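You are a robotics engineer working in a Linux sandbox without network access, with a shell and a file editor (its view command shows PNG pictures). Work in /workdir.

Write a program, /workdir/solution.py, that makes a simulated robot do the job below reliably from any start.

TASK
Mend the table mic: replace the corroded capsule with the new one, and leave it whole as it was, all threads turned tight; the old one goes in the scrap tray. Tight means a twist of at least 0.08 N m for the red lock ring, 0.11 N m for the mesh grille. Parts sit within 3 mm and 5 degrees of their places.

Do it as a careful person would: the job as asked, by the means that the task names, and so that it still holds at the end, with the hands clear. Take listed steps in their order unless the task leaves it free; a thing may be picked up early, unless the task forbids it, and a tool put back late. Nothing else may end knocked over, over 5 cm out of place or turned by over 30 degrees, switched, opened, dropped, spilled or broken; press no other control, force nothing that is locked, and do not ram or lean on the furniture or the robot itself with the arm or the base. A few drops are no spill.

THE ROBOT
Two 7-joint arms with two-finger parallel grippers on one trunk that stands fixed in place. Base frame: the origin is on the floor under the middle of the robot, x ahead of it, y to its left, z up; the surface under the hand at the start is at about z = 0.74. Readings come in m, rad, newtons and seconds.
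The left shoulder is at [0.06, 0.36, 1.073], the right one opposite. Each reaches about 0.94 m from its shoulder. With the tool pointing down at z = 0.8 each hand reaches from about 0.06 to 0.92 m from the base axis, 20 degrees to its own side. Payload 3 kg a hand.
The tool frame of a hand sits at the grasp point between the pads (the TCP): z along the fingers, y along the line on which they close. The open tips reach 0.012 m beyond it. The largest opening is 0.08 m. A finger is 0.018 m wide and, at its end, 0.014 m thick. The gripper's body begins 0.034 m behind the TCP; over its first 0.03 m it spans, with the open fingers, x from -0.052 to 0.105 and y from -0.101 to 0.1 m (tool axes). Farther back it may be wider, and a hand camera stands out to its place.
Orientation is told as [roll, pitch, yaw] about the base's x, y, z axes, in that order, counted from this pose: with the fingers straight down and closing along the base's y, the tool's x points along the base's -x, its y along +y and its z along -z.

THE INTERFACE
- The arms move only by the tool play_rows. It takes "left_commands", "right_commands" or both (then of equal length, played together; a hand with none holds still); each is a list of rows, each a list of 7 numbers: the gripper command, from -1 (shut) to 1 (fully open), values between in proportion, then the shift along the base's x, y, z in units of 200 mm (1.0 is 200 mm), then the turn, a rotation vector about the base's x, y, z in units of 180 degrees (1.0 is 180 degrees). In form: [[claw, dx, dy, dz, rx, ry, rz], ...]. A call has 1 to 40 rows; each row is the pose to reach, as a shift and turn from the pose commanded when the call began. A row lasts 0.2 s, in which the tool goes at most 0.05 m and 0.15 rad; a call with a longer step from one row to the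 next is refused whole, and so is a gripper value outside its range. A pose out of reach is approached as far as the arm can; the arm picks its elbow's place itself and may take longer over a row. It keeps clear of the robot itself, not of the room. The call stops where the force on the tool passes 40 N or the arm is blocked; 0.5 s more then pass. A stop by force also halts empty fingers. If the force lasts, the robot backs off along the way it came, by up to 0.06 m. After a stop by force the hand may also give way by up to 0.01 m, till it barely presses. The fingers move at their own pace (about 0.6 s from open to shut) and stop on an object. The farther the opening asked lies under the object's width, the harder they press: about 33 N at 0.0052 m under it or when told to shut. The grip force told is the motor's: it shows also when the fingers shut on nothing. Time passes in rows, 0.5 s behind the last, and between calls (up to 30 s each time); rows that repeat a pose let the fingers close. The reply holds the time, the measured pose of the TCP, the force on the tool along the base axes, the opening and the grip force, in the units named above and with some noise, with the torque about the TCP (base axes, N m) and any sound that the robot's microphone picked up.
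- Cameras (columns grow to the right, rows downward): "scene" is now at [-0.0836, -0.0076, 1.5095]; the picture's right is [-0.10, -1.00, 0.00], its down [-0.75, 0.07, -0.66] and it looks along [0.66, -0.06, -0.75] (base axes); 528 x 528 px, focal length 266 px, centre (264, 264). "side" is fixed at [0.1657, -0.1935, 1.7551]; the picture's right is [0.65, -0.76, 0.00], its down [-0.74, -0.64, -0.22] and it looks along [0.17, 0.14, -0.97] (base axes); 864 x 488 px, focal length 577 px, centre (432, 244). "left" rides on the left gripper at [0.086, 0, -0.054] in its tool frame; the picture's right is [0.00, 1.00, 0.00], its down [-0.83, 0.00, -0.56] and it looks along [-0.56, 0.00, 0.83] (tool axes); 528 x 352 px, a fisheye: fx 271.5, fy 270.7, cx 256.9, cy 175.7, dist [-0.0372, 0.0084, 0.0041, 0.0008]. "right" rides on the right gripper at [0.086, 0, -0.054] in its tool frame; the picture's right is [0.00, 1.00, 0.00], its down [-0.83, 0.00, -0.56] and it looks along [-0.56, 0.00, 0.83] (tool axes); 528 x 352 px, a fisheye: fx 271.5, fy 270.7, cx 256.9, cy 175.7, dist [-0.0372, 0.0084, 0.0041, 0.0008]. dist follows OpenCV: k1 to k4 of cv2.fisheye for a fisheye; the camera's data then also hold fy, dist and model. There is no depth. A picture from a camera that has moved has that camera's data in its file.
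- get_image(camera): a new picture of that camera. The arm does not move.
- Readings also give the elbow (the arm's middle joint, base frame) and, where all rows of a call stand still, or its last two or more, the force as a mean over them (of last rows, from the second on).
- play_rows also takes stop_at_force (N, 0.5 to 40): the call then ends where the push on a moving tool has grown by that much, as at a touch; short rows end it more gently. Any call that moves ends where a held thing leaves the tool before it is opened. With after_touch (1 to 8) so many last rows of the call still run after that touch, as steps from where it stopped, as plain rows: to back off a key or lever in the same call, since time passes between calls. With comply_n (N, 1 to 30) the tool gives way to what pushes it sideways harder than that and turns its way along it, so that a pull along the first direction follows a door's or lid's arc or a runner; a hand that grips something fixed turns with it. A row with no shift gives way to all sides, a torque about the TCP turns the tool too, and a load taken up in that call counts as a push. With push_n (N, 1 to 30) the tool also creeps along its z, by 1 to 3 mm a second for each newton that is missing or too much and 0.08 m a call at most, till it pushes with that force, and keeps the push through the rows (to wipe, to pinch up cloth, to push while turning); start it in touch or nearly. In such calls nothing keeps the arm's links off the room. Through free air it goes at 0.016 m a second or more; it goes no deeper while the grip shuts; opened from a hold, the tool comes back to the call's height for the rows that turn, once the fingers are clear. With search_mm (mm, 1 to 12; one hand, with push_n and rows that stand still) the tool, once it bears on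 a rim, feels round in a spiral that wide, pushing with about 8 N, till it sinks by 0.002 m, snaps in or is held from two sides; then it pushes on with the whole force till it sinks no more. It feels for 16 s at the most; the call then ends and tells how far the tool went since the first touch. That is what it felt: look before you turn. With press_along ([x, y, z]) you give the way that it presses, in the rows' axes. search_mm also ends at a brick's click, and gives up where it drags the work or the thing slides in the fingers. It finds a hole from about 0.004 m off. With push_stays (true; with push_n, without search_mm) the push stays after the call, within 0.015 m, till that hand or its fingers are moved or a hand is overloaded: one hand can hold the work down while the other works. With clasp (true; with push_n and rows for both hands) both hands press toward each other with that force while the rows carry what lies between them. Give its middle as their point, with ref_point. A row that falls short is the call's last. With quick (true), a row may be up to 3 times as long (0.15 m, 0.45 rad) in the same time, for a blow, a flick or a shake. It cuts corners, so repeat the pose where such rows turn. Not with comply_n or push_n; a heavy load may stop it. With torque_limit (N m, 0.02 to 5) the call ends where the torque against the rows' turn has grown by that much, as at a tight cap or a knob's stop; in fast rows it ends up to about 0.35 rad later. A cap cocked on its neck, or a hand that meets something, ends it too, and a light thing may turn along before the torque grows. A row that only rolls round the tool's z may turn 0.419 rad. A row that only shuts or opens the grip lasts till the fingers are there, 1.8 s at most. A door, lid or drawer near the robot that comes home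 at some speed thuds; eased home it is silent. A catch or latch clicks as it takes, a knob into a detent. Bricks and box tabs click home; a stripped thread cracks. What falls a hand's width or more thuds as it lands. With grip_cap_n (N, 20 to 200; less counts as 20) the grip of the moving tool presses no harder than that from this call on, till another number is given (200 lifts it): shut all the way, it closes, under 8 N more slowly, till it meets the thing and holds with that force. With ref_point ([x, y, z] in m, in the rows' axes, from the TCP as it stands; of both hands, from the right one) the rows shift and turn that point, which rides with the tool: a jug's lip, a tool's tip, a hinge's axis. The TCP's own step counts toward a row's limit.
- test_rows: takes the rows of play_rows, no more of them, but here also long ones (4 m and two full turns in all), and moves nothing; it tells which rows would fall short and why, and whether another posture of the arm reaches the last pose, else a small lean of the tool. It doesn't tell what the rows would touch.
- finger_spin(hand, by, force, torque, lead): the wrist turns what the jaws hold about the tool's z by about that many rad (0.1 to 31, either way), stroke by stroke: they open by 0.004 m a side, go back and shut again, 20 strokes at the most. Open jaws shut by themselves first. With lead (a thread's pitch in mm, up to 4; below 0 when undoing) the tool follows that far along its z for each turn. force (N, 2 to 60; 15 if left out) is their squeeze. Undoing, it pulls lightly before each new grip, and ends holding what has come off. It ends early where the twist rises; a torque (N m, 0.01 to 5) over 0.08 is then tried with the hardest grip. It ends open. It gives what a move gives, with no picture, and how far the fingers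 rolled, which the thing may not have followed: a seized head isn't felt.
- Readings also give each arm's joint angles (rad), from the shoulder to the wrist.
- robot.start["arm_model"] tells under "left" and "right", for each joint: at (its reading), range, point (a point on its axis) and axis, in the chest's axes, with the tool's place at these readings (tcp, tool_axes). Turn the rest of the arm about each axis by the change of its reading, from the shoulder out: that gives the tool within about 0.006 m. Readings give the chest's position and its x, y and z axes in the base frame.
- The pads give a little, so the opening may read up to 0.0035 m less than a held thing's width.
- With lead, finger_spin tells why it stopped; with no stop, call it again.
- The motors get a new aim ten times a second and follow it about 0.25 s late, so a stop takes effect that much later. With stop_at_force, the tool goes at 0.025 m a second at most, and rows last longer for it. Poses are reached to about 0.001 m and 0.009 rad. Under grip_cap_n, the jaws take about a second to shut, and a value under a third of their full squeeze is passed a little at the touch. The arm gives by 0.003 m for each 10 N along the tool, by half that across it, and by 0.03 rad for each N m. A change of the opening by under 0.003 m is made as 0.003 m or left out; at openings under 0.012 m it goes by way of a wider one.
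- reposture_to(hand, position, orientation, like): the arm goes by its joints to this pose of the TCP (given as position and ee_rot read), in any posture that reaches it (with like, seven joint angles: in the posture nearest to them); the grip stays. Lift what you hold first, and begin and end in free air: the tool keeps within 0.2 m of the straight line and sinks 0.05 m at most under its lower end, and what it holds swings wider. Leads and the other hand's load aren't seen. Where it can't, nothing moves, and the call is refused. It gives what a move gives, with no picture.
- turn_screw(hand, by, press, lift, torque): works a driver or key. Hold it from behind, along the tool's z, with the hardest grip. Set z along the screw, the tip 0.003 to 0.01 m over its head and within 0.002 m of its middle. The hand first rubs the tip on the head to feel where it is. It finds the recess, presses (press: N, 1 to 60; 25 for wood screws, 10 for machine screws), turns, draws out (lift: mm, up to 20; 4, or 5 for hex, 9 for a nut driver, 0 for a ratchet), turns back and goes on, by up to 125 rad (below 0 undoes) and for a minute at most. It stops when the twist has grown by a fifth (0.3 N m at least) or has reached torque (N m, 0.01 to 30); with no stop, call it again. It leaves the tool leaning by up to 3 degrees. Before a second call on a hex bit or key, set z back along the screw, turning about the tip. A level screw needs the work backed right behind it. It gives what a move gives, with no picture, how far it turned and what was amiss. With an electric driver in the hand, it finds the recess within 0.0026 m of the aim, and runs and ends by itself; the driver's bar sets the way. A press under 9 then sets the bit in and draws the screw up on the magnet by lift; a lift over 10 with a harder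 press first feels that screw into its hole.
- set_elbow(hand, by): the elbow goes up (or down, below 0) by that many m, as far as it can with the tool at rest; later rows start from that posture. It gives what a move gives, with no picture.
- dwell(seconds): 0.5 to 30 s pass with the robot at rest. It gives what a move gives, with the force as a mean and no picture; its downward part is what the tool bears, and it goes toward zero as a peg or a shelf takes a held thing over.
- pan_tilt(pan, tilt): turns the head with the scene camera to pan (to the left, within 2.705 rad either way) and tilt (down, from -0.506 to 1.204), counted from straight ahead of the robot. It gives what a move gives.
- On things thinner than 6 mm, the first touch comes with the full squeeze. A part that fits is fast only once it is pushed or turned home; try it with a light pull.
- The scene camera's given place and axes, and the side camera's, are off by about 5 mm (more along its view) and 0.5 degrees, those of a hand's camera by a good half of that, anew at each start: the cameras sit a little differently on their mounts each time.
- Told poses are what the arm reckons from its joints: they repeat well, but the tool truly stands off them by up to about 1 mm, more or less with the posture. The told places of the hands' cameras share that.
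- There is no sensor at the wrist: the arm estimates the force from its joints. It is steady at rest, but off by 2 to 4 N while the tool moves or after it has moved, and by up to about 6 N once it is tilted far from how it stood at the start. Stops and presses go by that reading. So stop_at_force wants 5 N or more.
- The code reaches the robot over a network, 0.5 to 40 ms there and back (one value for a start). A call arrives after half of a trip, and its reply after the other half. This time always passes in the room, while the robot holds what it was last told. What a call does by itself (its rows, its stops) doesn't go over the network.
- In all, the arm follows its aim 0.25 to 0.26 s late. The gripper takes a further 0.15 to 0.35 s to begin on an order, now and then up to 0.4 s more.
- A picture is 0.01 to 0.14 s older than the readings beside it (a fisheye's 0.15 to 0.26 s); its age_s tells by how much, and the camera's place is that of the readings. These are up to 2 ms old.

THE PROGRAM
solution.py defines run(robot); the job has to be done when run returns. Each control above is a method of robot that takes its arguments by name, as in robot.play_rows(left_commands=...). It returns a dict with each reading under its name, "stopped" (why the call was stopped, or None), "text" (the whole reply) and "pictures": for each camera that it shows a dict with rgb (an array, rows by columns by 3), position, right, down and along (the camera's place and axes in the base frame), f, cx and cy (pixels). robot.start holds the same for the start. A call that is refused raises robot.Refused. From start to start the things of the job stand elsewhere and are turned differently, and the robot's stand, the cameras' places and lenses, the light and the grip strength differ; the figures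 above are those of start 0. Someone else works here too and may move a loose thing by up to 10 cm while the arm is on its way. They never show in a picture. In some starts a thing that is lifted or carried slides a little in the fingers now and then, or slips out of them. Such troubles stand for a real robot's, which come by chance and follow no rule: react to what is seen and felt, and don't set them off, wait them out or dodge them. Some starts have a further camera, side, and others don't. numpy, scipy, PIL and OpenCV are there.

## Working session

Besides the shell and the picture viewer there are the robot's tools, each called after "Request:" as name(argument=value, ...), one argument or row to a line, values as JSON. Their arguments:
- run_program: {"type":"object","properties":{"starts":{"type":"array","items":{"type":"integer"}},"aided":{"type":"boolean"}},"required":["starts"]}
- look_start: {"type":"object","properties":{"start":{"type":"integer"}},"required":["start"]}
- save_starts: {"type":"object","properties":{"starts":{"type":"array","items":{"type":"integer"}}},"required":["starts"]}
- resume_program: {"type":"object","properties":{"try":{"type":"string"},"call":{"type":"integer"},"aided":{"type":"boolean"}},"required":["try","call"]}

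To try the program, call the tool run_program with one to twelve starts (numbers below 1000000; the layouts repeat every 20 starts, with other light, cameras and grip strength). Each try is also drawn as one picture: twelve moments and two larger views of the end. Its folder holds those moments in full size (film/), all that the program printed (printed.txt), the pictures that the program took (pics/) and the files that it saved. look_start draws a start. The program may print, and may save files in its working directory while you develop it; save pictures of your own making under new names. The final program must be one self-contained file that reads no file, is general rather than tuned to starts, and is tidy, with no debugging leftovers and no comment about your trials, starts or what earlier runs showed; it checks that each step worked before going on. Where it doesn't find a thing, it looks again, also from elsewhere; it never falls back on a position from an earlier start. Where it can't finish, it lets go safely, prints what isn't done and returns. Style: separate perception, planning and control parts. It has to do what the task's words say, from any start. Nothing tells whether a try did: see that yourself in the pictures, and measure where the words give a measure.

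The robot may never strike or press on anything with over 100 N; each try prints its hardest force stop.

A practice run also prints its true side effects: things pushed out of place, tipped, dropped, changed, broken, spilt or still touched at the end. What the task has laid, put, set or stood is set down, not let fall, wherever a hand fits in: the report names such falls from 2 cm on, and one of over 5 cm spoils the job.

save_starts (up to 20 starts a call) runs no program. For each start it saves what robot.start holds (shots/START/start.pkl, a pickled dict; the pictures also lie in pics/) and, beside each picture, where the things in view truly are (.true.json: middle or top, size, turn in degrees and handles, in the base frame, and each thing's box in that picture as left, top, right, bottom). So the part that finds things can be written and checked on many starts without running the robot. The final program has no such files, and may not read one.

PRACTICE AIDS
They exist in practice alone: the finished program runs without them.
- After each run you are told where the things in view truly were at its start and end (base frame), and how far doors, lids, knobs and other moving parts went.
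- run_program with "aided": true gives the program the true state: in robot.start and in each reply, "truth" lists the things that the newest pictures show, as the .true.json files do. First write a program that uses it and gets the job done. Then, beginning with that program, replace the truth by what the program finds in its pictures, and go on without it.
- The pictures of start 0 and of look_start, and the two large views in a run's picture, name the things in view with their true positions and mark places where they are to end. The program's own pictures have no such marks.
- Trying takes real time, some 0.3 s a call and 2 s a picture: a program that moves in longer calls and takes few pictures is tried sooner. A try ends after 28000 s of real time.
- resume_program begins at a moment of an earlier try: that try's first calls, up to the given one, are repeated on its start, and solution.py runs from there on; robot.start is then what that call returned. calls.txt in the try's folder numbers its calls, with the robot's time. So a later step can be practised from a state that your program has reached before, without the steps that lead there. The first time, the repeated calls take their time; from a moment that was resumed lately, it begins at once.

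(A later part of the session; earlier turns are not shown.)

```bash
cd /workdir; grep -n "=====\|!!!!!" runs/016_start102/log.txt | head -30; sed -n 1,150p runs/016_start102/log.txt | cut -c1-200
```

```text
1:===== find_bench []
2:===== calibrate ['right']
29:===== calibrate ['left']
52:===== take_off ['grille']
95:===== take_off ['foam']
132:===== take_off ['ring']
133:!!!!! no pose for the next step is within reach
137:===== take_off ['ring']
182:===== take_off ['old capsule']
219:===== put_on ['new capsule']
264:===== press_capsule []
282:===== put_on ['ring']
324:===== tighten ['ring']
593:!!!!! the ring does not come tight
597:===== tighten ['ring']
928:!!!!! the ring does not come tight
932:===== tighten ['ring']
1352:!!!!! the ring does not come tight
1356:===== tighten ['ring']
1674:!!!!! the ring does not come tight
1678:===== tighten ['ring']
2296:!!!!! the ring does not come tight
2300:===== tighten ['ring']
2564:!!!!! the fingers did not close on the ring
2568:===== tighten ['ring']
2972:!!!!! the ring does not come tight
2976:===== tighten ['ring']
3027:!!!!! the left hand met something while it rolled back
3031:===== tighten ['ring']
3317:!!!!! the left hand met something while it rolled back
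===== find_bench []
===== calibrate ['right']
#2 3.8 l 16 [0.4195, 0.51, 1.0929] [0.0, 0.0, 0.0] F [0.66, -0.33, -0.63] Tz 0.07 w 0.08   
#4 6.9 r 13 [0.3951, -0.0185, 1.0581] [-0.2, 29.9, -0.2] F [-0.57, -0.13, 0.82] Tz -0.2 w 0.08   
#5 pic x001 right 
      T new capsule [0.414, -0.297, 0.76] yaw 146.0 tilt 98
      T mesh grille [0.32, -0.145, 0.868] yaw -90.0 tilt 0
      T table mic [0.32, -0.145, 0.8] yaw -90.0 tilt 0
      T scrap tray [0.475, 0.185, 0.76] yaw -90.0 tilt 0
mic 0.530 0.793 [-0.001 -0.002 -0.001]
new capsule 0.278 0.468 [(0.12, [-0.8, 0.5, -0.1]), (0.13, [-0.7, 0.7, -0.1]), (0.1, [-0.9, 0.4, -0.1]), (0.12, [-0.5, 0.8, -0.1])]
nest 0.653 0.841 [(0.55, [0.0, 0.0, 1.0]), (0.06, [0.0, 0.0, 1.0])]
#7 9.4 r 8 [0.3379, -0.1328, 0.9654] [30.3, 24.9, 0.2] F [-0.42, 0.89, 0.58] Tz -0.01 w 0.08   
#8 pic x002 right 
mic 0.657 0.627 [ 0.001  0.    -0.001]
#10 12.6 r 12 [0.3188, -0.145, 0.9545] [-24.1, -0.1, 0.1] F [0.93, 0.76, -0.57] Tz 0.01 w 0.08   
#11 pic x003 right 
mic 0.595 0.767 [ 0.     0.    -0.001]
#13 17.1 r 18 [0.3211, -0.1444, 0.9542] [84.7, 0.2, -0.2] F [-0.64, 0.3, -1.57] Tz 0.02 w 0.08   
#14 pic x004 right 
mic 0.574 0.805 [-0.  0. -0.]
#16 21.5 r 18 [0.3179, -0.1455, 0.9542] [-166.2, 0.2, -0.1] F [-0.5, 0.59, -1.32] Tz -0.15 w 0.08   
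#17 pic x005 right 
mic 0.498 0.645 [ 0.    -0.     0.001]
#19 24.1 r 8 [0.3929, -0.1299, 0.9426] [-165.9, -25.0, -0.3] F [-1.67, 0.47, 2.27] Tz -0.12 w 0.08   
#20 pic x006 right 
mic 0.554 0.740 [-0.001 -0.001 -0.002]
calibration [-2.085  0.61  -1.708 -1.004  0.954 -2.329] [ 0.32  -0.146  0.75 ] 0.730 0.154
===== calibrate ['left']
#22 31.1 r 29 [0.4199, -0.5102, 1.0932] [-0.1, -0.1, 0.2] F [-0.12, 1.46, -1.15] Tz -0.13 w 0.08   
#24 35.2 l 18 [0.3993, -0.0247, 1.059] [-0.2, 30.2, 0.0] F [0.6, -1.22, -0.13] Tz -0.1 w 0.08   
#25 pic x007 left 
mic 0.558 0.928 [0.    0.001 0.001]
new capsule 0.343 0.617 [(0.21, [-0.9, 0.5, -0.1]), (0.18, [-0.6, 0.8, -0.1]), (0.15, [0.0, 0.0, 1.0]), (0.18, [-0.9, 0.5, -0.1])]
nest 0.717 0.941 [(0.67, [0.0, 0.0, 1.0]), (0.67, [0.0, 0.0, 1.0]), (0.15, [0.0, 0.0, 1.0])]
#27 38.4 l 11 [0.3321, -0.1592, 0.9673] [-53.1, 25.0, 0.1] F [-0.73, 0.09, 1.04] Tz -0.11 w 0.08   
#28 pic x008 left 
mic 0.703 0.761 [ 0.    -0.    -0.002]
#30 41.6 l 12 [0.3217, -0.141, 0.955] [1.5, -0.1, -0.2] F [0.67, -0.79, -0.21] Tz 0.12 w 0.08   
#31 pic x009 left 
mic 0.633 0.725 [-0.001  0.     0.002]
#33 46.1 l 18 [0.3183, -0.1407, 0.9548] [-107.8, -0.1, -0.2] F [-0.8, -0.64, 0.31] Tz 0.01 w 0.08   
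#34 pic x010 left 
mic 0.565 0.824 [-0.     0.     0.001]
#36 50.6 l 18 [0.3236, -0.1432, 0.9549] [143.3, 0.2, -0.1] F [-0.21, -0.61, -1.56] Tz 0.02 w 0.08   
#37 pic x011 left 
mic 0.497 0.662 [ 0.002 -0.001  0.001]
#39 53.1 l 8 [0.381, -0.1929, 0.9436] [143.3, -25.0, 0.1] F [-0.93, -0.48, 0.47] Tz -0.11 w 0.08   
#40 pic x012 left 
mic 0.631 0.838 [0. 0. 0.]
calibration [-2.209  0.623  1.739 -3.179 -2.528 -2.504] [ 0.32  -0.144  0.75 ] 0.815 0.243
===== take_off ['grille']
#42 56.1 l 9 [0.3203, -0.1443, 0.9501] [113.3, 0.0, -0.1] F [1.17, -0.74, 0.34] Tz 0.11 w 0.08   
#43 pic x013 left 
mic 0.594 0.723 [ 0.  0. -0.]
on mic grille 0.621 0.699 0.122 [ 0.109 -0.037  0.622]
#44 57.4 l 1 [0.3203, -0.1443, 0.9501] [113.3, 0.0, -0.1] F [1.43, -0.74, 0.57] Tz 0.12 w 0.058   
#45 59.3 l 7 [0.3204, -0.1439, 0.9174] [113.3, 0.0, -0.1] F [0.55, 0.16, 0.97] Tz -0.05 w 0.058   
#46 61.2 l 7 [0.3207, -0.1442, 0.8826] [113.3, 0.0, -0.1] F [-0.3, 0.2, 2.2] Tz 0.07 w 0.058 {'stop_at_force': 7.0}  
#47 62.3 l 3 [0.3207, -0.1441, 0.8827] [113.3, 0.0, -0.1] F [-0.31, 0.09, 2.15] Tz 0.05 w 0.058   
#48 63.4 l 3 [0.3207, -0.1441, 0.8827] [113.3, 0.0, -0.1] F [-0.29, 0.08, 2.15] Tz 0.06 w 0.058   
#49 64.5 l 3 [0.3197, -0.1441, 0.8816] [113.3, 0.0, -0.1] F [0.09, -0.2, 1.1] Tz 0.12 w 0.058   
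#50 65.6 l 3 [0.3206, -0.1441, 0.8828] [113.2, 0.1, 0.4] F [-0.57, 0.34, 0.43] Tz 0.03 w 0.058   
#51 67.2 l 1 [0.3198, -0.1447, 0.8826] [113.2, 0.1, 0.3] F [-2.17, 1.25, 0.72] Tz 0.1 w 0.0433   
#52 71.3 l 18 [0.3207, -0.1448, 0.8833] [31.1, 0.0, 0.3] F [-1.5, -0.9, 0.3] Tz -0.14 w 0.0433   
#53 76.7 l 16 [0.3202, -0.1442, 0.8836] [113.1, 0.1, 0.0] F [0.07, -1.14, -1.01] Tz -0.03 w 0.0422   
#54 80.8 l 18 [0.3211, -0.1444, 0.8843] [31.3, 0.0, 0.0] F [1.9, -1.6, -0.1] Tz 0.02 w 0.0422   
#55 86.2 l 16 [0.3202, -0.1444, 0.884] [112.9, 0.2, 0.0] F [-0.35, -1.1, -0.25] Tz 0.02 w 0.0433   
#56 90.3 l 18 [0.321, -0.1443, 0.8848] [31.4, 0.0, 0.0] F [2.1, -0.6, -0.3] Tz 0.02 w 0.0433   
#57 96.1 l 16 [0.3205, -0.1446, 0.8853] [113.2, 0.0, 0.2] F [-0.11, 0.04, -0.31] Tz -0.01 w 0.0435   
#58 100.2 l 18 [0.3205, -0.1447, 0.8859] [31.3, 0.0, 0.2] F [-0.9, -0.4, -0.7] Tz 0.03 w 0.0435   
#59 105.2 l 16 [0.3208, -0.1443, 0.8857] [113.2, -0.2, 0.2] F [-0.41, -0.69, -0.05] Tz 0.05 w 0.0429   
#60 109.5 l 18 [0.3206, -0.1446, 0.8857] [31.2, -0.3, 0.0] F [0.6, 0.2, 0.0] Tz 0.01 w 0.0429   
#61 111.3 l 7 [0.3201, -0.1443, 0.8931] [31.1, -0.3, 0.0] F [-0.98, -1.04, -2.58] Tz 0.02 w 0.0429   
#62 pic x014 left 
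      T new capsule [0.415, -0.295, 0.76] yaw 95.0 tilt 98
      T mesh grille [0.32, -0.144, 0.878] yaw -138.0 tilt 0
lifted 0.616 [ 0.75  0.75 -1.  ]
#63 113.3 l 7 [0.3205, -0.1437, 0.9599] [31.1, -0.3, 0.0] F [0.1, -0.1, -1.6] Tz -0.06 w 0.0429   
#65 115.7 l 9 [0.4309, -0.0041, 0.9595] [30.3, -0.1, 0.4] F [0.55, -0.32, -0.88] Tz -0.01 w 0.0429   
#66 pic x015 left 
      T yellow foam liner [0.321, -0.144, 0.874] yaw -89.0 tilt 0
      T red lock ring [0.321, -0.145, 0.852] yaw -89.0 tilt 0
      T mesh grille [0.43, -0.004, 0.945] yaw -139.0 tilt 0
nest 0.545 0.963 [(0.51, [0.0, 0.0, 1.0]), (0.52, [0.0, 0.0, 1.0]), (0.08, [0.0, 0.0, 1.0])]
#68 117.1 l 3 [0.4309, -0.0041, 0.9593] [29.9, -0.1, 0.4] F [-0.03, -0.26, -0.12] Tz 0.01 w 0.0429   
#69 119.2 l 8 [0.4312, -0.0041, 0.8167] [29.8, -0.1, -0.3] F [-0.6, 0.2, 0.2] Tz -0.03 w 0.0428   
#70 122.1 l 16 [0.4315, -0.0044, 0.7977] [29.8, -0.1, -0.3] F [0.0, -0.3, 1.8] Tz 0.03 w 0.0428 {'stop_at_force': 7.0} ["stopped in row 12 (left hand): the force on the tool changed by as much as was 
#71 123.3 l 8 [0.4311, -0.0043, 0.7977] [29.8, -0.1, -0.2] F [-0.2, -0.1, 1.5] Tz 0.06 w 0.0428 {'stop_at_force': 7.0} ["stopped in row 4 (left hand): the force on the tool changed by as much as was a
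#72 124.4 l 1 [0.4311, -0.0043, 0.7977] [29.8, -0.1, -0.2] F [-0.46, 0.01, 1.18] Tz 0.05 w 0.0578   
#73 126.1 l 6 [0.4306, -0.0039, 0.8525] [29.8, -0.1, -0.2] F [-0.62, 0.49, -0.41] Tz 0.11 w 0.0578   
#74 pic x016 left 
      T mesh grille [0.431, -0.005, 0.783] yaw -140.0 tilt 0
grille 0.480 0.760 [(0.37, [0.0, 0.0, 1.0]), (0.1, [-0.3, 1.0, -0.0]), (0.09, [0.7, -0.8, -0.0]), (0.08, [-0.5, 0.9, -0.0])]
===== take_off ['foam']
#76 129.6 l 12 [0.3202, -0.144, 0.9364] [0.2, 0.2, 0.3] F [-0.54, 0.09, -0.34] Tz 0.04 w 0.0578   
#77 130.7 l 1 [0.3202, -0.1439, 0.9364] [0.2, 0.2, 0.3] F [-0.3, 0.35, 0.05] Tz 0.04 w 0.0798   
#78 pic x017 left 
nest 0.698 0.939 [(0.66, [0.0, 0.0, 1.0]), (0.6, [0.0, 0.0, 1.0]), (0.06, [0.0, 0.0, 1.0]), (0.03, [0.0, 0.0, 1.0])]
new capsule 0.460 0.789 [(0.36, [-0.8, 0.5, -0.1]), (0.36, [-0.8, 0.6, -0.1]), (0.36, [-0.8, 0.5, -0.1]), (0.3, [-0.8, 0.6, -0.1])]
grille 0.323 0.791 [(0.26, [0.0, 0.0, 1.0]), (0.25, [0.0, 0.0, 1.0]), (0.19, [-0.8, -0.6, 0.0]), (0.19, [-0.7, -0.7, 0.0])]
mic 0.662 0.763 [ 0. -0.  0.]
on mic foam 0.865 1.000 -0.013 [ 0.175 -0.015 -0.013]
#79 132.6 l 1 [0.3202, -0.1439, 0.9364] [0.2, 0.2, 0.3] F [-0.29, 0.34, 0.05] Tz 0.04 w 0.0479   
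#80 134.1 l 5 [0.3218, -0.1432, 0.9142] [0.2, 0.2, 0.3] F [-0.96, -0.59, 0.8] Tz 0.07 w 0.0479   
#81 135.2 l 3 [0.3214, -0.1443, 0.9141] [0.2, -0.2, 0.2] F [0.14, 0.09, 0.68] Tz 0.02 w 0.0479   
#82 136.3 l 3 [0.3214, -0.1441, 0.9142] [-0.3, -0.2, -0.3] F [0.07, -0.2, 0.0] Tz 0.05 w 0.0479   
#83 138.2 l 7 [0.3211, -0.1437, 0.8797] [0.2, -0.1, -0.2] F [-0.4, 0.3, -0.1] Tz 0.11 w 0.0479 {'stop_at_force': 7.0}  
#84 139.3 l 3 [0.3211, -0.1438, 0.8798] [0.2, -0.1, -0.2] F [-0.45, 0.31, -0.19] Tz 0.1 w 0.0479   
#85 140.4 l 3 [0.3212, -0.1439, 0.8787] [0.2, 0.3, 0.4] F [-0.08, 0.9, 0.61] Tz 0.11 w 0.0479   
#86 141.5 l 3 [0.322, -0.1439, 0.8797] [-0.3, -0.1, -0.2] F [-1.32, 0.18, 0.27] Tz 0.09 w 0.0479   
#87 142.6 l 3 [0.3217, -0.1438, 0.8792] [-0.3, -0.1, -0.2] F [-0.29, -0.24, -0.09] Tz 0.11 w 0.0479   
#88 144.2 l 1 [0.3217, -0.1438, 0.8792] [0.1, -0.1, -0.2] F [-0.25, -0.46, -0.04] Tz 0.16 w 0.0323   
#89 146.1 l 7 [0.3217, -0.1439, 0.8872] [0.1, -0.1, -0.2] F [-0.03, -0.76, -0.39] Tz 0.18 w 0.0323   
#90 pic x018 left 
      T yellow foam liner [0.321, -0.144, 0.882] yaw -90.0 tilt 0
lifted 0.515 [0.   0.75 0.  ]
#91 147.4 l 4 [0.3215, -0.1435, 0.9209] [0.1, -0.1, -0.2] F [-0.5, 0.5, -2.2] Tz 0.01 w 0.0323   
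#93 149.9 l 9 [0.2708, 0.0222, 0.9208] [0.1, 0.0, -0.1] F [-0.59, -0.96, -0.58] Tz -0.01 w 0.0323   
#94 pic x019 left 
      T yellow foam liner [0.27, 0.022, 0.916] yaw -90.0 tilt 0
      T corroded capsule [0.321, -0.145, 0.86] yaw -89.0 tilt 0
#96 151.2 l 3 [0.2708, 0.0222, 0.9208] [0.1, 0.0, -0.1] F [-0.53, -1.38, -0.77] Tz -0.02 w 0.0323   
#97 153.1 l 7 [0.2716, 0.0223, 0.7874] [0.1, -0.1, -0.1] F [-0.5, 0.3, 0.4] Tz 0.11 w 0.0323   
#98 155.9 l 15 [0.2712, 0.022, 0.769] [0.1, 0.0, -0.1] F [-1.4, 1.8, 2.8] Tz 0.11 w 0.0323 {'stop_at_force': 7.0} ["stopped in row 12 (left hand): the force on the tool changed by as much as was asked
#99 157.0 l 8 [0.2711, 0.0219, 0.769] [0.1, 0.0, -0.1] F [-1.8, 1.6, 2.1] Tz 0.11 w 0.0323 {'stop_at_force': 7.0} ["stopped in row 3 (left hand): the force on the tool changed by as much as was asked;
#100 157.9 l 1 [0.2711, 0.0219, 0.769] [0.1, 0.0, -0.1] F [-1.63, 1.45, 1.78] Tz 0.08 w 0.0473   
#101 159.6 l 6 [0.271, 0.0229, 0.8236] [0.1, 0.0, -0.1] F [1.19, 0.68, -0.54] Tz -0.03 w 0.0473   
#102 pic x020 left 
      T yellow foam liner [0.27, 0.022, 0.764] yaw -90.0 tilt 0
foam 0.824 0.971 [(0.8, [0.0, 0.0, 1.0]), (0.79, [0.0, -0.0, 1.0]), (0.18, [-1.0, -0.2, 0.0]), (0.19, [-1.0, 0.2, 0.0])]
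===== take_off ['ring']
!!!!! no pose for the next step is within reach
#103 161.0 l 1 [0.271, 0.0229, 0.8236] [0.1, 0.0, -0.1] F [1.59, 0.51, -0.41] Tz -0.03 w 0.0623   
#105 165.9 l 22 [0.4198, 0.5123, 1.0934] [-0.1, 0.0, 0.0] F [-1.05, 0.21, -0.05] Tz 0.08 w 0.0623   
#106 167.0 l 1 [0.4198, 0.5122, 1.0934] [-0.1, 0.0, 0.0] F [-0.97, 0.12, -0.25] Tz 0.09 w 0.08   
===== take_off ['ring']
#108 175.7 l 35 [0.3216, -0.1439, 0.9257] [113.2, 0.2, 0.1] F [0.02, 0.43, -0.5] Tz -0.01 w 0.08   
#109 pic x021 left 
grille 0.408 0.747 [(0.31, [0.0, 0.0, 1.0]), (0.31, [0.0, 0.0, 1.0]), (0.19, [-0.3, -0.9, 0.0]), (0.14, [0.3, 1.0, 0.0])]
foam 0.718 0.977 [(0.7, [0.0, 0.0, 1.0]), (0.7, [0.0, 0.0, 1.0]), (0.62, [0.4, -0.9, 0.0]), (0.63, [0.4, -0.9, 0.0])]
mic 0.630 0.752 [-0.  0. -0.]
on mic ring 0.642 0.973 -0.193 [ 0.075  0.079 -0.193]
#110 177.3 l 1 [0.3216, -0.1438, 0.9257] [113.2, 0.2, 0.1] F [0.09, 0.68, -0.49] Tz -0.01 w 0.046   
#111 179.0 l 6 [0.3215, -0.1432, 0.8949] [113.2, 0.2, 0.1] F [-1.01, -0.22, 0.52] Tz 0.1 w 0.046   
#112 180.1 l 3 [0.3212, -0.1444, 0.8946] [113.2, -0.2, -0.2] F [-1.08, 0.45, -0.11] Tz 0.06 w 0.046   
#113 181.2 l 3 [0.3213, -0.1435, 0.895] [113.2, -0.2, -0.2] F [-0.2, -0.77, -0.42] Tz 0.05 w 0.046   
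#114 182.3 l 3 [0.3213, -0.1434, 0.8951] [113.7, 0.2, 0.1] F [-0.85, 0.01, 0.41] Tz 0.08 w 0.046   
#115 184.4 l 8 [0.3214, -0.1438, 0.859] [113.2, 0.1, 0.1] F [0.5, 0.4, 0.4] Tz 0.12 w 0.046 {'stop_at_force': 7.0}  
#116 185.5 l 3 [0.3214, -0.1439, 0.8593] [113.2, 0.1, 0.1] F [0.41, 0.29, 0.35] Tz 0.1 w 0.046   
```

```bash
cd /workdir; sed -n 160,400p runs/016_start102/log.txt | cut -c1-165 | grep -v "^nest\|^grille\|^foam" | sed "s/\[\"stopped in row/[stop/; s/(left hand): the//; s/(right hand): the//; s/'stop_at_force'/saf/; s/'torque_limit'/tl/" | cut -c1-150
```

```text
#126 221.6 l 18 [0.3211, -0.1435, 0.863] [31.6, -0.2, -0.2] F [-1.2, 0.4, -0.4] Tz 0.07 w 0.0315   
#127 227.0 l 16 [0.3211, -0.1437, 0.863] [113.1, -0.1, -0.2] F [-0.99, 0.77, 0.03] Tz -0.04 w 0.031   
#128 231.1 l 18 [0.3215, -0.1433, 0.8631] [31.3, -0.1, 0.0] F [-0.9, -1.0, 1.0] Tz 0.16 w 0.031   
#129 233.0 l 7 [0.3215, -0.1437, 0.871] [31.1, -0.1, 0.0] F [-1.25, -1.31, -1.05] Tz 0.0 w 0.031   
#130 pic x022 left 
      T red lock ring [0.321, -0.144, 0.863] yaw -136.0 tilt 0
      T table mic [0.322, -0.144, 0.8] yaw -87.0 tilt 0
lifted 0.635 [0.75 0.75 1.  ]
#131 234.5 l 5 [0.3213, -0.1433, 0.9155] [31.1, -0.1, 0.0] F [-1.0, -0.8, -2.5] Tz -0.13 w 0.031   
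#133 237.6 l 12 [0.3776, 0.1504, 0.9152] [30.3, 0.0, 0.2] F [-0.96, 0.02, 0.3] Tz 0.05 w 0.0308   
#134 pic x023 left 
      T red lock ring [0.377, 0.15, 0.905] yaw -135.0 tilt 0
#136 239.3 l 3 [0.3777, 0.1504, 0.9152] [29.8, 0.0, 0.2] F [-1.1, -0.55, 0.32] Tz 0.04 w 0.0308   
#137 241.3 l 7 [0.3781, 0.15, 0.7824] [29.8, -0.2, -0.1] F [-0.5, -1.0, -0.2] Tz 0.12 w 0.0308   
#138 244.0 l 16 [0.3778, 0.1502, 0.7658] [29.8, -0.2, -0.1] F [-0.3, -0.7, 0.6] Tz 0.11 w 0.0308 {saf: 7.0} [stop 11  force on
#139 245.1 l 10 [0.3778, 0.1504, 0.7658] [29.8, -0.2, -0.1] F [-0.4, 0.8, 0.9] Tz 0.06 w 0.0308 {saf: 7.0} [stop 3  force on t
#140 246.2 l 1 [0.3778, 0.1504, 0.7658] [29.8, -0.2, -0.1] F [-0.49, 0.0, -0.71] Tz 0.07 w 0.0458   
#141 247.8 l 6 [0.3773, 0.1501, 0.821] [29.8, -0.2, -0.1] F [-0.92, 0.05, -0.7] Tz 0.06 w 0.0458   
#142 pic x024 left 
      T red lock ring [0.378, 0.15, 0.756] yaw -136.0 tilt 0
ring 0.663 0.889 [(0.59, [0.0, 0.0, 1.0]), (0.59, [-0.0, 0.0, 1.0]), (0.26, [0.0, 0.0, -1.0]), (0.07, [-0.8, -0.5, 0.0])]
===== take_off ['old capsule']
#144 252.9 l 16 [0.3209, -0.1436, 0.9251] [0.3, 0.4, -0.1] F [-0.34, -0.09, -0.68] Tz 0.02 w 0.0458   
#145 254.1 l 1 [0.3209, -0.1436, 0.9252] [0.4, 0.4, -0.1] F [-0.19, 0.02, -1.18] Tz 0.05 w 0.0796   
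#146 pic x025 left 
new capsule 0.480 0.895 [(0.42, [-0.8, 0.5, -0.1]), (0.43, [-0.8, 0.5, -0.1]), (0.42, [-0.8, 0.5, -0.1]), (0.43, [-0.8, 0.6, -0.1])]
ring 0.752 0.981 [(0.74, [0.0, 0.0, 1.0]), (0.74, [0.0, 0.0, 1.0]), (0.47, [0.0, 0.0, -1.0]), (0.17, [-0.4, -0.9, 0.0])]
mic 0.509 0.639 [ 0.001 -0.    -0.   ]
on mic old capsule 0.388 0.664 -0.451 [-0.011 -0.087  0.049]
#147 256.1 l 1 [0.3209, -0.1435, 0.9252] [0.4, 0.4, -0.1] F [-0.2, 0.02, -1.17] Tz 0.03 w 0.0317   
#148 257.6 l 5 [0.3226, -0.1425, 0.9054] [0.3, -0.1, -0.2] F [-0.12, -0.87, 0.91] Tz 0.09 w 0.0317   
#149 258.7 l 3 [0.3223, -0.1425, 0.9049] [0.0, 0.2, 0.3] F [-0.54, 0.23, 0.74] Tz 0.03 w 0.0317   
#150 260.6 l 7 [0.3226, -0.1431, 0.8697] [0.0, 0.2, 0.3] F [-1.3, -0.7, 1.5] Tz -0.05 w 0.0317 {saf: 7.0}  
#151 261.8 l 3 [0.3225, -0.1431, 0.8699] [0.0, 0.2, 0.3] F [-1.17, -0.64, 1.45] Tz -0.04 w 0.0317   
#152 262.9 l 3 [0.3217, -0.1427, 0.8699] [0.0, -0.2, -0.3] F [0.27, -0.41, -0.1] Tz -0.01 w 0.0317   
#153 263.9 l 3 [0.3227, -0.1428, 0.8697] [0.0, -0.2, -0.3] F [0.07, 0.02, -0.74] Tz 0.05 w 0.0317   
#154 265.1 l 3 [0.3221, -0.1422, 0.8699] [0.0, 0.2, 0.2] F [-0.67, 0.19, -0.11] Tz 0.08 w 0.0317   
#155 266.1 l 1 [0.3217, -0.1431, 0.8701] [0.0, 0.2, 0.2] F [-0.08, -0.9, -0.25] Tz 0.08 w 0.0161  ['heard: pop'] 
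#156 268.1 l 7 [0.3217, -0.1429, 0.8782] [0.0, 0.2, 0.2] F [0.36, -1.07, -0.82] Tz -0.08 w 0.0161   
#157 pic x026 left 
      T corroded capsule [0.321, -0.143, 0.869] yaw -87.0 tilt 0
lifted 0.619 [0. 0. 1.]
#158 269.2 l 3 [0.322, -0.1417, 0.9019] [0.0, 0.2, 0.3] F [-1.6, 0.0, -1.3] Tz -0.04 w 0.0161   
#160 272.5 l 14 [0.4736, 0.193, 0.9019] [0.0, 0.2, 0.3] F [0.02, -0.3, 0.43] Tz -0.03 w 0.0161   
#161 pic x027 left 
      T corroded capsule [0.473, 0.193, 0.892] yaw -87.0 tilt 0
#163 274.1 l 3 [0.4736, 0.193, 0.9019] [0.0, 0.2, 0.3] F [-0.01, -0.5, 0.68] Tz 0.0 w 0.0161   
#164 275.8 l 6 [0.4741, 0.1928, 0.7986] [0.0, 0.2, 0.2] F [-0.6, 0.5, 0.2] Tz 0.13 w 0.0161   
#165 278.6 l 16 [0.4735, 0.193, 0.7803] [0.0, 0.2, 0.3] F [-0.6, 0.9, 0.9] Tz 0.17 w 0.0161 {saf: 7.0} [stop 11  force on the 
#166 279.7 l 8 [0.4735, 0.1929, 0.7803] [-0.1, 0.2, 0.3] F [-1.1, -0.1, 1.1] Tz 0.09 w 0.0161 {saf: 7.0} [stop 3  force on the
#167 280.6 l 1 [0.4734, 0.1929, 0.7803] [-0.1, 0.2, 0.3] F [-1.12, -0.02, 0.66] Tz 0.1 w 0.0312   
#168 282.3 l 6 [0.4732, 0.1924, 0.8346] [-0.1, 0.2, 0.3] F [-0.6, -0.62, -0.84] Tz -0.04 w 0.0312   
#169 pic x028 left 
      T corroded capsule [0.473, 0.193, 0.771] yaw -87.0 tilt 0
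old capsule 0.576 0.756 [(0.44, [-0.0, -0.0, 1.0]), (0.44, [0.0, 0.0, 1.0]), (0.17, [1.0, 0.0, -0.1]), (0.09, [-1.0, 0.1, -0.1])]
===== put_on ['new capsule']
#171 287.1 l 17 [0.42, 0.5122, 1.0934] [0.1, 0.0, -0.3] F [0.58, -0.2, -0.11] Tz -0.01 w 0.0312   
#172 288.6 l 1 [0.42, 0.5122, 1.0934] [0.1, 0.0, -0.3] F [1.01, -0.39, -0.37] Tz -0.03 w 0.08   
#174 293.9 r 24 [0.3863, -0.2758, 0.8144] [145.8, 28.0, 0.2] F [-0.28, -0.73, -0.65] Tz -0.01 w 0.08   
#175 295.5 r 1 [0.3862, -0.2759, 0.8144] [145.7, 28.0, 0.2] F [-0.61, -0.81, -0.52] Tz 0.02 w 0.0376   
#176 pic x029 right 
new capsule 0.396 0.710 [(0.27, [-0.8, 0.6, -0.1]), (0.28, [-0.8, 0.6, -0.1]), (0.2, [-0.8, 0.5, -0.1]), (0.07, [0.7, 0.7, -0.1])]
new capsule 0.396 0.710 [(0.27, [-0.8, 0.6, -0.1]), (0.28, [-0.8, 0.6, -0.1]), (0.2, [-0.8, 0.5, -0.1]), (0.07, [0.7, 0.7, -0.1])]
#178 297.2 r 3 [0.3862, -0.2762, 0.8142] [145.7, 28.0, 0.2] F [-0.35, -0.63, -0.7] Tz 0.0 w 0.0376   
#179 300.1 r 12 [0.4076, -0.2917, 0.7657] [145.7, 28.0, 0.2] F [-2.4, -0.4, -0.1] Tz 0.0 w 0.0376 {saf: 7.0}  
#180 301.2 r 1 [0.4079, -0.2908, 0.7657] [145.7, 28.0, 0.2] F [-2.01, -0.65, 0.01] Tz -0.07 w 0.016   
#181 303.3 r 8 [0.4074, -0.2914, 0.8907] [145.7, 27.9, 0.2] F [-0.5, -0.8, -1.9] Tz -0.11 w 0.016   
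#183 308.0 r 21 [0.3258, -0.1505, 0.8906] [120.2, -69.6, -0.1] F [0.29, -0.05, 2.64] Tz -0.29 w 0.016   
#184 pic x030 right 
      T new capsule [0.322, -0.144, 0.882] yaw -51.0 tilt 0
ring 0.543 0.475 [(0.26, [0.0, 0.0, -1.0]), (0.23, [0.0, 0.0, 1.0]), (0.22, [0.0, 0.0, 1.0]), (0.04, [-1.0, 0.2, -0.0])]
mic 0.351 0.494 [ 0.001 -0.001 -0.   ]
#186 313.6 l 22 [0.4159, -0.0495, 0.9156] [-134.8, -41.8, -0.3] F [1.86, -1.52, 1.86] Tz -0.13 w 0.08   
#187 314.7 r 3 [0.3252, -0.1513, 0.8905] [120.3, -69.6, -0.2] F [0.5, 0.38, 2.57] Tz -0.15 w 0.016   
#188 315.8 r 3 [0.3252, -0.1513, 0.8905] [120.3, -69.6, -0.2] F [0.57, 0.51, 2.51] Tz -0.14 w 0.016   
#189 316.9 r 3 [0.3264, -0.1506, 0.8904] [119.8, -69.6, -0.2] F [-0.44, 0.88, 2.25] Tz -0.17 w 0.016   
#190 318.0 r 3 [0.3255, -0.1509, 0.8905] [120.3, -69.6, -0.2] F [0.14, 0.63, 2.4] Tz -0.17 w 0.016   
#191 pic x031 right 
#192 pic x032 left 
mic 0.348 0.478 [ 0.001 -0.001  0.   ]
mic 0.490 0.673 [-0.  0. -0.]
mating 0.447 0.632 mic [ 0.01  -0.028  0.072] part [-0.771  0.02   0.527  2.983  0.882] aside [ 0.    -0.01   0.141  0.     0.013  0.017]
   CHECK part-mic est [  0.573  -1.512 133.895] true [  0.  -2. 133.] tilt 0.204 0
#193 319.8 r 3 [0.3247, -0.1499, 0.8905] [120.3, -69.6, -0.2] F [0.86, -0.78, 1.82] Tz -0.21 w 0.016   
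#194 320.9 r 3 [0.3251, -0.1488, 0.8896] [119.4, -69.3, 0.8] F [0.48, -0.79, 2.37] Tz -0.13 w 0.016   
#195 322.0 r 3 [0.325, -0.1488, 0.8896] [118.9, -69.3, 0.8] F [-0.01, -1.11, 2.46] Tz -0.23 w 0.016   
#196 323.1 r 3 [0.3243, -0.1495, 0.8901] [120.2, -69.6, -0.1] F [0.02, -0.94, 2.29] Tz -0.32 w 0.016   
#197 324.2 r 3 [0.3249, -0.1496, 0.8802] [120.3, -69.6, -0.2] F [0.1, -0.6, 3.2] Tz -0.19 w 0.016 {saf: 7.0}  
#198 325.3 r 3 [0.325, -0.1495, 0.88] [120.3, -69.6, -0.2] F [0.21, -0.57, 3.27] Tz -0.18 w 0.016   
#199 326.4 r 3 [0.325, -0.1496, 0.879] [118.9, -69.3, 0.8] F [0.29, -1.03, 3.44] Tz -0.19 w 0.016   
#200 327.5 r 3 [0.3253, -0.1486, 0.8799] [120.3, -69.6, -0.2] F [-0.11, -0.75, 3.0] Tz -0.33 w 0.016   
#201 328.6 r 3 [0.3241, -0.1493, 0.8799] [120.3, -69.6, -0.2] F [-0.04, -0.48, 2.45] Tz -0.29 w 0.016   
#202 331.0 r 11 [0.325, -0.1498, 0.8696] [119.9, -69.3, 0.2] F [-0.5, -1.1, 4.0] Tz -0.34 w 0.016 {saf: 7.0} [stop 10  force 
#203 332.2 r 4 [0.3249, -0.1498, 0.8696] [119.9, -69.3, 0.2] F [-0.6, -1.1, 3.0] Tz -0.3 w 0.016 {saf: 7.0} [stop 3  force on
lowered True 1.358
#204 333.1 r 1 [0.3249, -0.1498, 0.8695] [119.9, -69.3, 0.2] F [-0.43, -0.72, 2.01] Tz -0.31 w 0.0319   
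#205 334.8 r 6 [0.3507, -0.1937, 0.8891] [119.9, -69.3, 0.2] F [-1.4, 1.1, 2.2] Tz -0.42 w 0.0319   
#207 340.1 l 24 [0.4198, 0.5117, 1.093] [0.1, 0.1, -0.1] F [-0.24, -1.44, 0.15] Tz 0.0 w 0.08   
===== press_capsule []
#209 345.8 r 26 [0.4199, -0.51, 1.0924] [0.2, 0.1, -0.1] F [-1.2, 1.04, -0.51] Tz -0.11 w 0.0319   
#210 346.9 r 1 [0.4199, -0.5101, 1.0924] [0.2, 0.1, -0.1] F [-1.12, 1.04, -0.62] Tz -0.11 w 0.08   
#212 351.8 l 22 [0.322, -0.144, 0.9254] [0.1, 0.1, -0.2] F [-1.18, 0.44, -0.47] Tz -0.03 w 0.08   
#213 pic x033 left 
      T new capsule [0.321, -0.143, 0.862] yaw -51.0 tilt 0
ring 0.744 0.981 [(0.73, [0.0, 0.0, 1.0]), (0.73, [0.0, 0.0, 1.0]), (0.46, [0.0, 0.0, -1.0]), (0.18, [-0.5, -0.9, 0.0])]
mic 0.555 0.684 [ 0.001  0.    -0.   ]
#214 354.1 l 1 [0.322, -0.144, 0.9254] [0.1, 0.1, -0.2] F [-1.57, 0.73, -0.54] Tz -0.04 w 0.0   
#215 355.1 l 3 [0.3221, -0.1421, 0.9021] [0.1, 0.1, -0.1] F [-0.2, -0.3, 0.9] Tz 0.12 w 0.0   
#216 357.2 l 9 [0.3221, -0.1426, 0.8914] [0.1, 0.1, -0.1] F [0.6, 0.3, 0.6] Tz 0.17 w 0.0 {saf: 7.0} [stop 8  force on the too
#217 358.5 l 4 [0.3222, -0.1428, 0.8914] [0.1, 0.1, -0.1] F [-0.2, 1.1, 0.3] Tz 0.09 w 0.0 {saf: 7.0} [stop 4  force on the to
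#218 361.9 l 15 [0.3224, -0.1428, 0.8901] [0.1, 0.0, 0.3] F [-0.4, -0.3, 1.6] Tz 0.09 w 0.0 {saf: 25} ['heard: snap', "stopped in row 15 
#219 363.0 l 3 [0.3217, -0.1418, 0.8904] [-0.4, 0.0, 0.3] F [-0.1, 0.3, 0.5] Tz 0.04 w 0.0 {saf: 7.0} [stop 3  force on the to
#220 364.9 l 7 [0.3225, -0.1429, 0.9208] [0.1, 0.1, -0.2] F [-0.8, 0.1, -1.3] Tz -0.02 w 0.0   
===== put_on ['ring']
#222 368.3 l 14 [0.3779, 0.1527, 0.8188] [0.1, 0.1, -0.2] F [-0.12, -0.26, 0.19] Tz 0.01 w 0.0   
#223 369.6 l 1 [0.3779, 0.1528, 0.8188] [0.1, 0.1, -0.2] F [0.01, -0.2, -0.03] Tz 0.0 w 0.0479   
#224 pic x034 left 
      T new capsule [0.322, -0.143, 0.86] yaw -52.0 tilt 0
ring 0.679 0.879 [(0.6, [0.0, 0.0, 1.0]), (0.59, [0.0, 0.0, 1.0]), (0.27, [0.0, 0.0, -1.0]), (0.07, [-1.0, 0.0, 0.0])]
old capsule 0.358 0.639 [(0.23, [-0.0, -0.0, 1.0]), (0.23, [0.0, 0.0, 1.0]), (0.13, [0.9, 0.4, -0.1]), (0.08, [1.0, 0.2, -0.1])]
ring 0.679 0.879 [(0.6, [0.0, 0.0, 1.0]), (0.59, [0.0, 0.0, 1.0]), (0.27, [0.0, 0.0, -1.0]), (0.07, [-1.0, 0.0, 0.0])]
#225 test_rows every row is in reach cpu 1.6
#226 372.3 l 3 [0.3787, 0.1516, 0.8189] [0.1, 0.1, -0.2] F [-0.95, 0.68, -0.21] Tz -0.02 w 0.0479   
#227 375.2 l 12 [0.378, 0.151, 0.7635] [0.1, 0.1, -0.2] F [-1.3, -0.3, 1.0] Tz 0.12 w 0.0479 {saf: 7.0}  
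#228 376.8 l 1 [0.3781, 0.1509, 0.7636] [0.1, 0.1, -0.2] F [-1.4, -0.39, 1.17] Tz 0.1 w 0.031   
#229 379.1 l 9 [0.378, 0.1515, 0.9143] [0.1, 0.0, -0.1] F [-0.6, -1.3, -2.1] Tz 0.07 w 0.0308   
#231 382.0 l 12 [0.3224, -0.1424, 0.9047] [0.1, -0.1, -0.2] F [-0.79, 0.24, 0.2] Tz 0.1 w 0.0308   
#232 pic x035 left 
      T red lock ring [0.322, -0.142, 0.895] yaw -135.0 tilt 0
mic 0.572 0.639 [ 0.001  0.    -0.   ]
#234 387.2 r 20 [0.4029, -0.2843, 0.9482] [120.1, -42.0, -0.3] F [1.2, -0.4, 1.99] Tz -0.19 w 0.08   
#235 388.3 l 3 [0.3223, -0.1426, 0.9048] [0.1, -0.1, -0.2] F [-0.74, 0.57, -1.05] Tz 0.04 w 0.0308   
#236 389.4 l 3 [0.3211, -0.142, 0.9047] [0.1, 0.4, -0.1] F [-0.01, -0.43, -0.91] Tz 0.02 w 0.0308   
#237 390.5 l 3 [0.3219, -0.1431, 0.9045] [-0.3, 0.0, 0.2] F [-0.49, -0.03, 0.05] Tz 0.04 w 0.0308   
#238 391.6 l 3 [0.322, -0.1422, 0.9047] [0.2, 0.0, 0.2] F [-1.12, -0.18, 0.26] Tz 0.11 w 0.0308   
#239 pic x036 left 
#240 pic x037 right 
mic 0.578 0.635 [-0.  0. -0.]
mic 0.478 0.742 [-0.001  0.001 -0.   ]
mating 0.611 0.725 mic [-0.133 -0.226 -0.198] part [-0.229  0.799  0.291  1.084  3.693] aside [ 0.    -0.007  0.058 -0.     0.01  -0.019]
   CHECK part-mic est [ -0.13    1.267 146.791] true [  0.   1. 146.] tilt 0.254 0
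#241 393.4 l 3 [0.322, -0.1436, 0.9063] [0.2, 0.0, 0.2] F [-1.15, 0.54, -0.93] Tz 0.03 w 0.0308   
#242 394.9 l 5 [0.3221, -0.1434, 0.8855] [-0.3, 0.1, -0.3] F [-1.7, -1.1, 1.2] Tz 0.03 w 0.0308 {saf: 7.0}  
#243 396.0 l 3 [0.3221, -0.1435, 0.8855] [-0.3, 0.1, -0.3] F [-1.71, -1.2, 1.4] Tz 0.04 w 0.0308   
#244 399.9 l 20 [0.3219, -0.1435, 0.8645] [0.1, -0.2, 0.0] F [-0.1, 0.1, 2.1] Tz -0.05 w 0.0308 {saf: 7.0} [stop 17  force on 
#245 401.1 l 6 [0.3219, -0.1435, 0.8645] [0.1, -0.2, -0.1] F [0.0, 0.0, 1.7] Tz -0.04 w 0.0308 {saf: 7.0} [stop 4  force on th
lowered True 3.990
#246 402.2 l 1 [0.3219, -0.1434, 0.8644] [0.2, -0.2, 0.0] F [-0.32, 0.06, 1.48] Tz -0.06 w 0.0467   
#247 403.9 l 6 [0.3219, -0.143, 0.9192] [0.1, -0.2, 0.0] F [-0.8, 0.1, -1.5] Tz -0.03 w 0.0467   
#249 408.5 r 20 [0.4198, -0.5099, 1.0933] [0.3, -0.1, 0.0] F [-0.15, 0.84, -1.15] Tz -0.06 w 0.08   
===== tighten ['ring']
#251 410.6 l 8 [0.3226, -0.1422, 0.9266] [31.3, -0.2, -0.2] F [-0.9, -0.29, -1.1] Tz -0.01 w 0.0467   
#252 411.7 l 1 [0.3226, -0.1422, 0.9266] [31.3, -0.2, -0.2] F [-0.96, -0.38, -1.12] Tz 0.0 w 0.0796   
#253 pic x038 left 
      T red lock ring [0.321, -0.143, 0.855] yaw -135.0 tilt 0
mic 0.475 0.567 [-0.001  0.    -0.   ]
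on mic ring 0.573 0.891 2.654 [ 0.23  -0.18   0.154]
#254 413.4 l 1 [0.3226, -0.1421, 0.9266] [31.3, -0.2, -0.2] F [-0.94, -0.37, -1.12] Tz 0.0 w 0.0467   
#255 415.1 l 6 [0.3218, -0.1418, 0.8972] [31.3, -0.2, -0.2] F [-0.72, -0.46, 0.86] Tz 0.07 w 0.0467   
#256 416.2 l 3 [0.3216, -0.1429, 0.8972] [31.3, 0.2, 0.2] F [-0.32, -0.12, 0.71] Tz 0.09 w 0.0467   
#257 417.3 l 3 [0.3228, -0.1419, 0.897] [31.3, 0.2, 0.2] F [-1.34, -0.2, -0.24] Tz 0.09 w 0.0467   
#258 418.4 l 3 [0.3216, -0.1428, 0.8972] [31.8, -0.2, -0.2] F [-0.21, 0.25, -0.34] Tz 0.14 w 0.0467   
#259 420.6 l 8 [0.3216, -0.1421, 0.8624] [31.3, 0.1, 0.1] F [0.2, -0.7, -0.4] Tz 0.02 w 0.0467 {saf: 7.0}  
#260 421.7 l 3 [0.3219, -0.1421, 0.8625] [31.4, 0.1, 0.1] F [-0.47, -0.79, -0.57] Tz 0.04 w 0.0467   
#261 422.8 l 3 [0.3219, -0.1421, 0.8624] [31.4, 0.1, 0.1] F [-0.61, -0.84, -0.68] Tz 0.03 w 0.0467   
#262 423.9 l 3 [0.322, -0.142, 0.8613] [31.4, 0.1, 0.1] F [-0.75, 0.2, 0.31] Tz 0.07 w 0.0467   
#263 425.0 l 3 [0.3219, -0.1422, 0.8626] [31.4, -0.3, -0.3] F [-1.37, 0.97, 0.01] Tz 0.03 w 0.0467   
#264 426.6 l 1 [0.3224, -0.1428, 0.8626] [31.4, -0.3, -0.3] F [-0.57, -1.09, 0.46] Tz 0.03 w 0.031   
#265 430.7 l 18 [0.3209, -0.1421, 0.8615] [113.7, -0.1, 0.0] F [-5.5, 1.8, 3.7] Tz 0.01 w 0.031 {tl: 0.25}  
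turns 0.772 True False
#266 436.6 l 16 [0.3229, -0.1424, 0.8617] [31.8, 0.1, -0.1] F [-0.56, 0.58, -0.19] Tz 0.03 w 0.0315   
#267 440.6 l 18 [0.3209, -0.1418, 0.8609] [113.7, -0.1, -0.3] F [-4.8, 2.3, 2.7] Tz 0.04 w 0.0315 {tl: 0.25}  
turns 1.544 True False
#268 446.1 l 16 [0.3225, -0.1426, 0.8608] [31.6, 0.1, -0.1] F [-0.75, -0.62, 0.23] Tz 0.13 w 0.0317   
#269 447.8 l 6 [0.3224, -0.144, 0.8604] [-44.1, 0.0, -0.1] F [0.2, -5.1, 0.7] Tz -0.09 w 0.0317 {tl: 0.25}  
turns 1.754 True False
#270 458.2 l 40 [0.3201, -0.1429, 0.8601] [-175.4, 0.0, 0.1] F [-0.2, -1.4, 0.0] Tz 0.09 w 0.0315 {tl: 0.25} ['stopped in row 32  torque 
turns 2.119 False True
#271 458.9 l 1 [0.3201, -0.1429, 0.8601] [-175.4, 0.0, 0.1] F [-0.3, -1.22, -0.07] Tz 0.06 w 0.0315   
#272 459.6 l 1 [0.3201, -0.1429, 0.8601] [-175.4, 0.0, 0.1] F [-0.4, -1.14, -0.19] Tz 0.07 w 0.0315   
#273 460.3 l 1 [0.3201, -0.1429, 0.8601] [-175.4, 0.0, 0.1] F [-0.4, -1.08, -0.24] Tz 0.06 w 0.0315   
#274 461.0 l 1 [0.3201, -0.1429, 0.8601] [-175.4, 0.0, 0.1] F [-0.42, -1.06, -0.26] Tz 0.08 w 0.0315   
#275 461.9 l 1 [0.3201, -0.1429, 0.86] [-175.4, 0.0, 0.1] F [-0.32, -0.97, -0.3] Tz 0.08 w 0.0465   
#276 462.6 l 1 [0.3201, -0.1429, 0.86] [-175.4, 0.0, 0.1] F [-0.29, -0.93, -0.33] Tz 0.08 w 0.0465   
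#277 463.3 l 1 [0.3201, -0.1429, 0.86] [-175.4, 0.0, 0.1] F [-0.29, -0.94, -0.34] Tz 0.09 w 0.0465   
#278 464.0 l 1 [0.3201, -0.1429, 0.8601] [-175.4, 0.0, 0.1] F [-0.3, -0.93, -0.35] Tz 0.09 w 0.0465   
#279 464.7 l 1 [0.3202, -0.1429, 0.8601] [-175.4, 0.0, 0.1] F [-0.29, -0.93, -0.34] Tz 0.1 w 0.0465   
twist -0.022
#280 466.3 l 1 [0.3201, -0.1429, 0.8601] [-175.4, 0.0, 0.1] F [-0.27, -0.97, -0.32] Tz 0.09 w 0.0315   
#281 471.0 l 17 [0.3216, -0.1418, 0.8598] [113.5, -0.1, 0.1] F [-2.9, 1.0, 1.9] Tz 0.0 w 0.0315 {tl: 0.25}  
turns 2.317 False False
#282 476.7 l 16 [0.3227, -0.1423, 0.8598] [31.5, 0.1, 0.1] F [-0.34, -0.33, -0.44] Tz -0.07 w 0.0312   
#283 488.8 l 40 [0.3211, -0.143, 0.8591] [-146.4, -0.3, 0.0] F [-2.1, -2.6, 1.0] Tz 0.08 w 0.031 {tl: 0.25}  
#284 492.6 l 22 [0.3223, -0.1419, 0.859] [143.8, 0.0, -0.1] F [-0.3, 0.5, -0.3] Tz -0.01 w 0.031 {tl: 0.25} ['stopped in row 17  torque g
turns 3.004 False True
#285 493.3 l 1 [0.3223, -0.1419, 0.859] [143.9, 0.0, -0.1] F [-0.1, 0.88, -0.28] Tz 0.03 w 0.031   
#286 494.0 l 1 [0.3223, -0.1419, 0.859] [143.9, 0.0, -0.1] F [-0.01, 0.93, -0.3] Tz 0.02 w 0.031   
#287 494.7 l 1 [0.3223, -0.1419, 0.859] [143.9, 0.0, -0.1] F [0.02, 0.98, -0.29] Tz 0.02 w 0.031   
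#288 495.4 l 1 [0.3223, -0.1419, 0.859] [143.9, 0.0, -0.1] F [0.06, 1.0, -0.29] Tz 0.02 w 0.031   
#289 496.5 l 1 [0.3223, -0.1419, 0.859] [143.9, 0.0, -0.1] F [-0.19, 1.08, -0.32] Tz 0.02 w 0.0469   
#290 497.2 l 1 [0.3223, -0.1419, 0.859] [143.9, 0.0, -0.1] F [-0.29, 1.09, -0.29] Tz 0.02 w 0.0469   
#291 497.9 l 1 [0.3223, -0.1419, 0.859] [143.9, 0.0, -0.1] F [-0.29, 1.1, -0.29] Tz 0.01 w 0.0469   
#292 498.6 l 1 [0.3223, -0.1419, 0.859] [143.9, 0.0, -0.1] F [-0.28, 1.08, -0.29] Tz 0.01 w 0.0469   
#293 499.3 l 1 [0.3223, -0.1419, 0.859] [143.9, 0.0, -0.1] F [-0.27, 1.07, -0.29] Tz 0.02 w 0.0469   
twist 0.008
#294 500.9 l 1 [0.3223, -0.1419, 0.859] [143.9, 0.0, -0.1] F [-0.26, 1.1, -0.27] Tz 0.02 w 0.031   
#295 502.3 l 8 [0.3216, -0.1418, 0.8587] [136.4, -0.1, -0.1] F [-0.1, -1.2, 0.0] Tz 0.06 w 0.031 {tl: 0.25} ['stopped in row 5  torque gr
turns 3.025 False True
#296 503.0 l 1 [0.3216, -0.1418, 0.8587] [136.5, -0.1, -0.1] F [-0.4, -1.52, -0.11] Tz 0.07 w 0.031   
#297 503.7 l 1 [0.3216, -0.1418, 0.8587] [136.5, -0.1, -0.1] F [-0.74, -1.78, -0.1] Tz 0.08 w 0.031   
#298 504.4 l 1 [0.3216, -0.1418, 0.8587] [136.5, -0.1, -0.1] F [-0.87, -1.81, -0.11] Tz 0.08 w 0.031   
#299 505.1 l 1 [0.3216, -0.1418, 0.8587] [136.5, -0.1, -0.1] F [-0.91, -1.81, -0.12] Tz 0.08 w 0.031   
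#300 506.2 l 1 [0.3216, -0.1418, 0.8587] [136.5, -0.1, -0.1] F [-0.38, -1.01, -0.16] Tz 0.06 w 0.0469   
#301 506.9 l 1 [0.3216, -0.1418, 0.8587] [136.5, -0.1, -0.1] F [-0.14, -0.76, -0.12] Tz 0.07 w 0.0469   
#302 507.6 l 1 [0.3216, -0.1418, 0.8587] [136.5, -0.1, -0.1] F [-0.14, -0.76, -0.11] Tz 0.07 w 0.0469   
#303 508.3 l 1 [0.3216, -0.1418, 0.8587] [136.5, -0.1, -0.1] F [-0.12, -0.76, -0.1] Tz 0.07 w 0.0469   
#304 509.0 l 1 [0.3216, -0.1418, 0.8587] [136.5, -0.1, -0.1] F [-0.13, -0.75, -0.09] Tz 0.08 w 0.0469   
twist 0.005
#305 510.1 l 1 [0.3216, -0.1418, 0.8587] [136.5, -0.1, -0.1] F [-0.13, -0.76, -0.07] Tz 0.07 w 0.031   
#306 512.0 l 7 [0.3229, -0.1424, 0.8586] [114.6, 0.0, 0.0] F [-2.6, -0.1, 0.2] Tz 0.52 w 0.0314 {tl: 0.25}  
turns 3.089 False False
#307 517.4 l 16 [0.323, -0.1429, 0.8587] [32.0, 0.0, 0.2] F [-0.31, -0.83, 0.22] Tz 0.03 w 0.031   
#308 518.4 l 40 [0.3225, -0.1423, 0.8587] [30.8, 0.0, 0.2] F [-0.9, 1.8, 1.1] Tz -0.11 w 0.031 {tl: 0.25} ['stopped in row 3  torque grew
turns 3.091 False True
```

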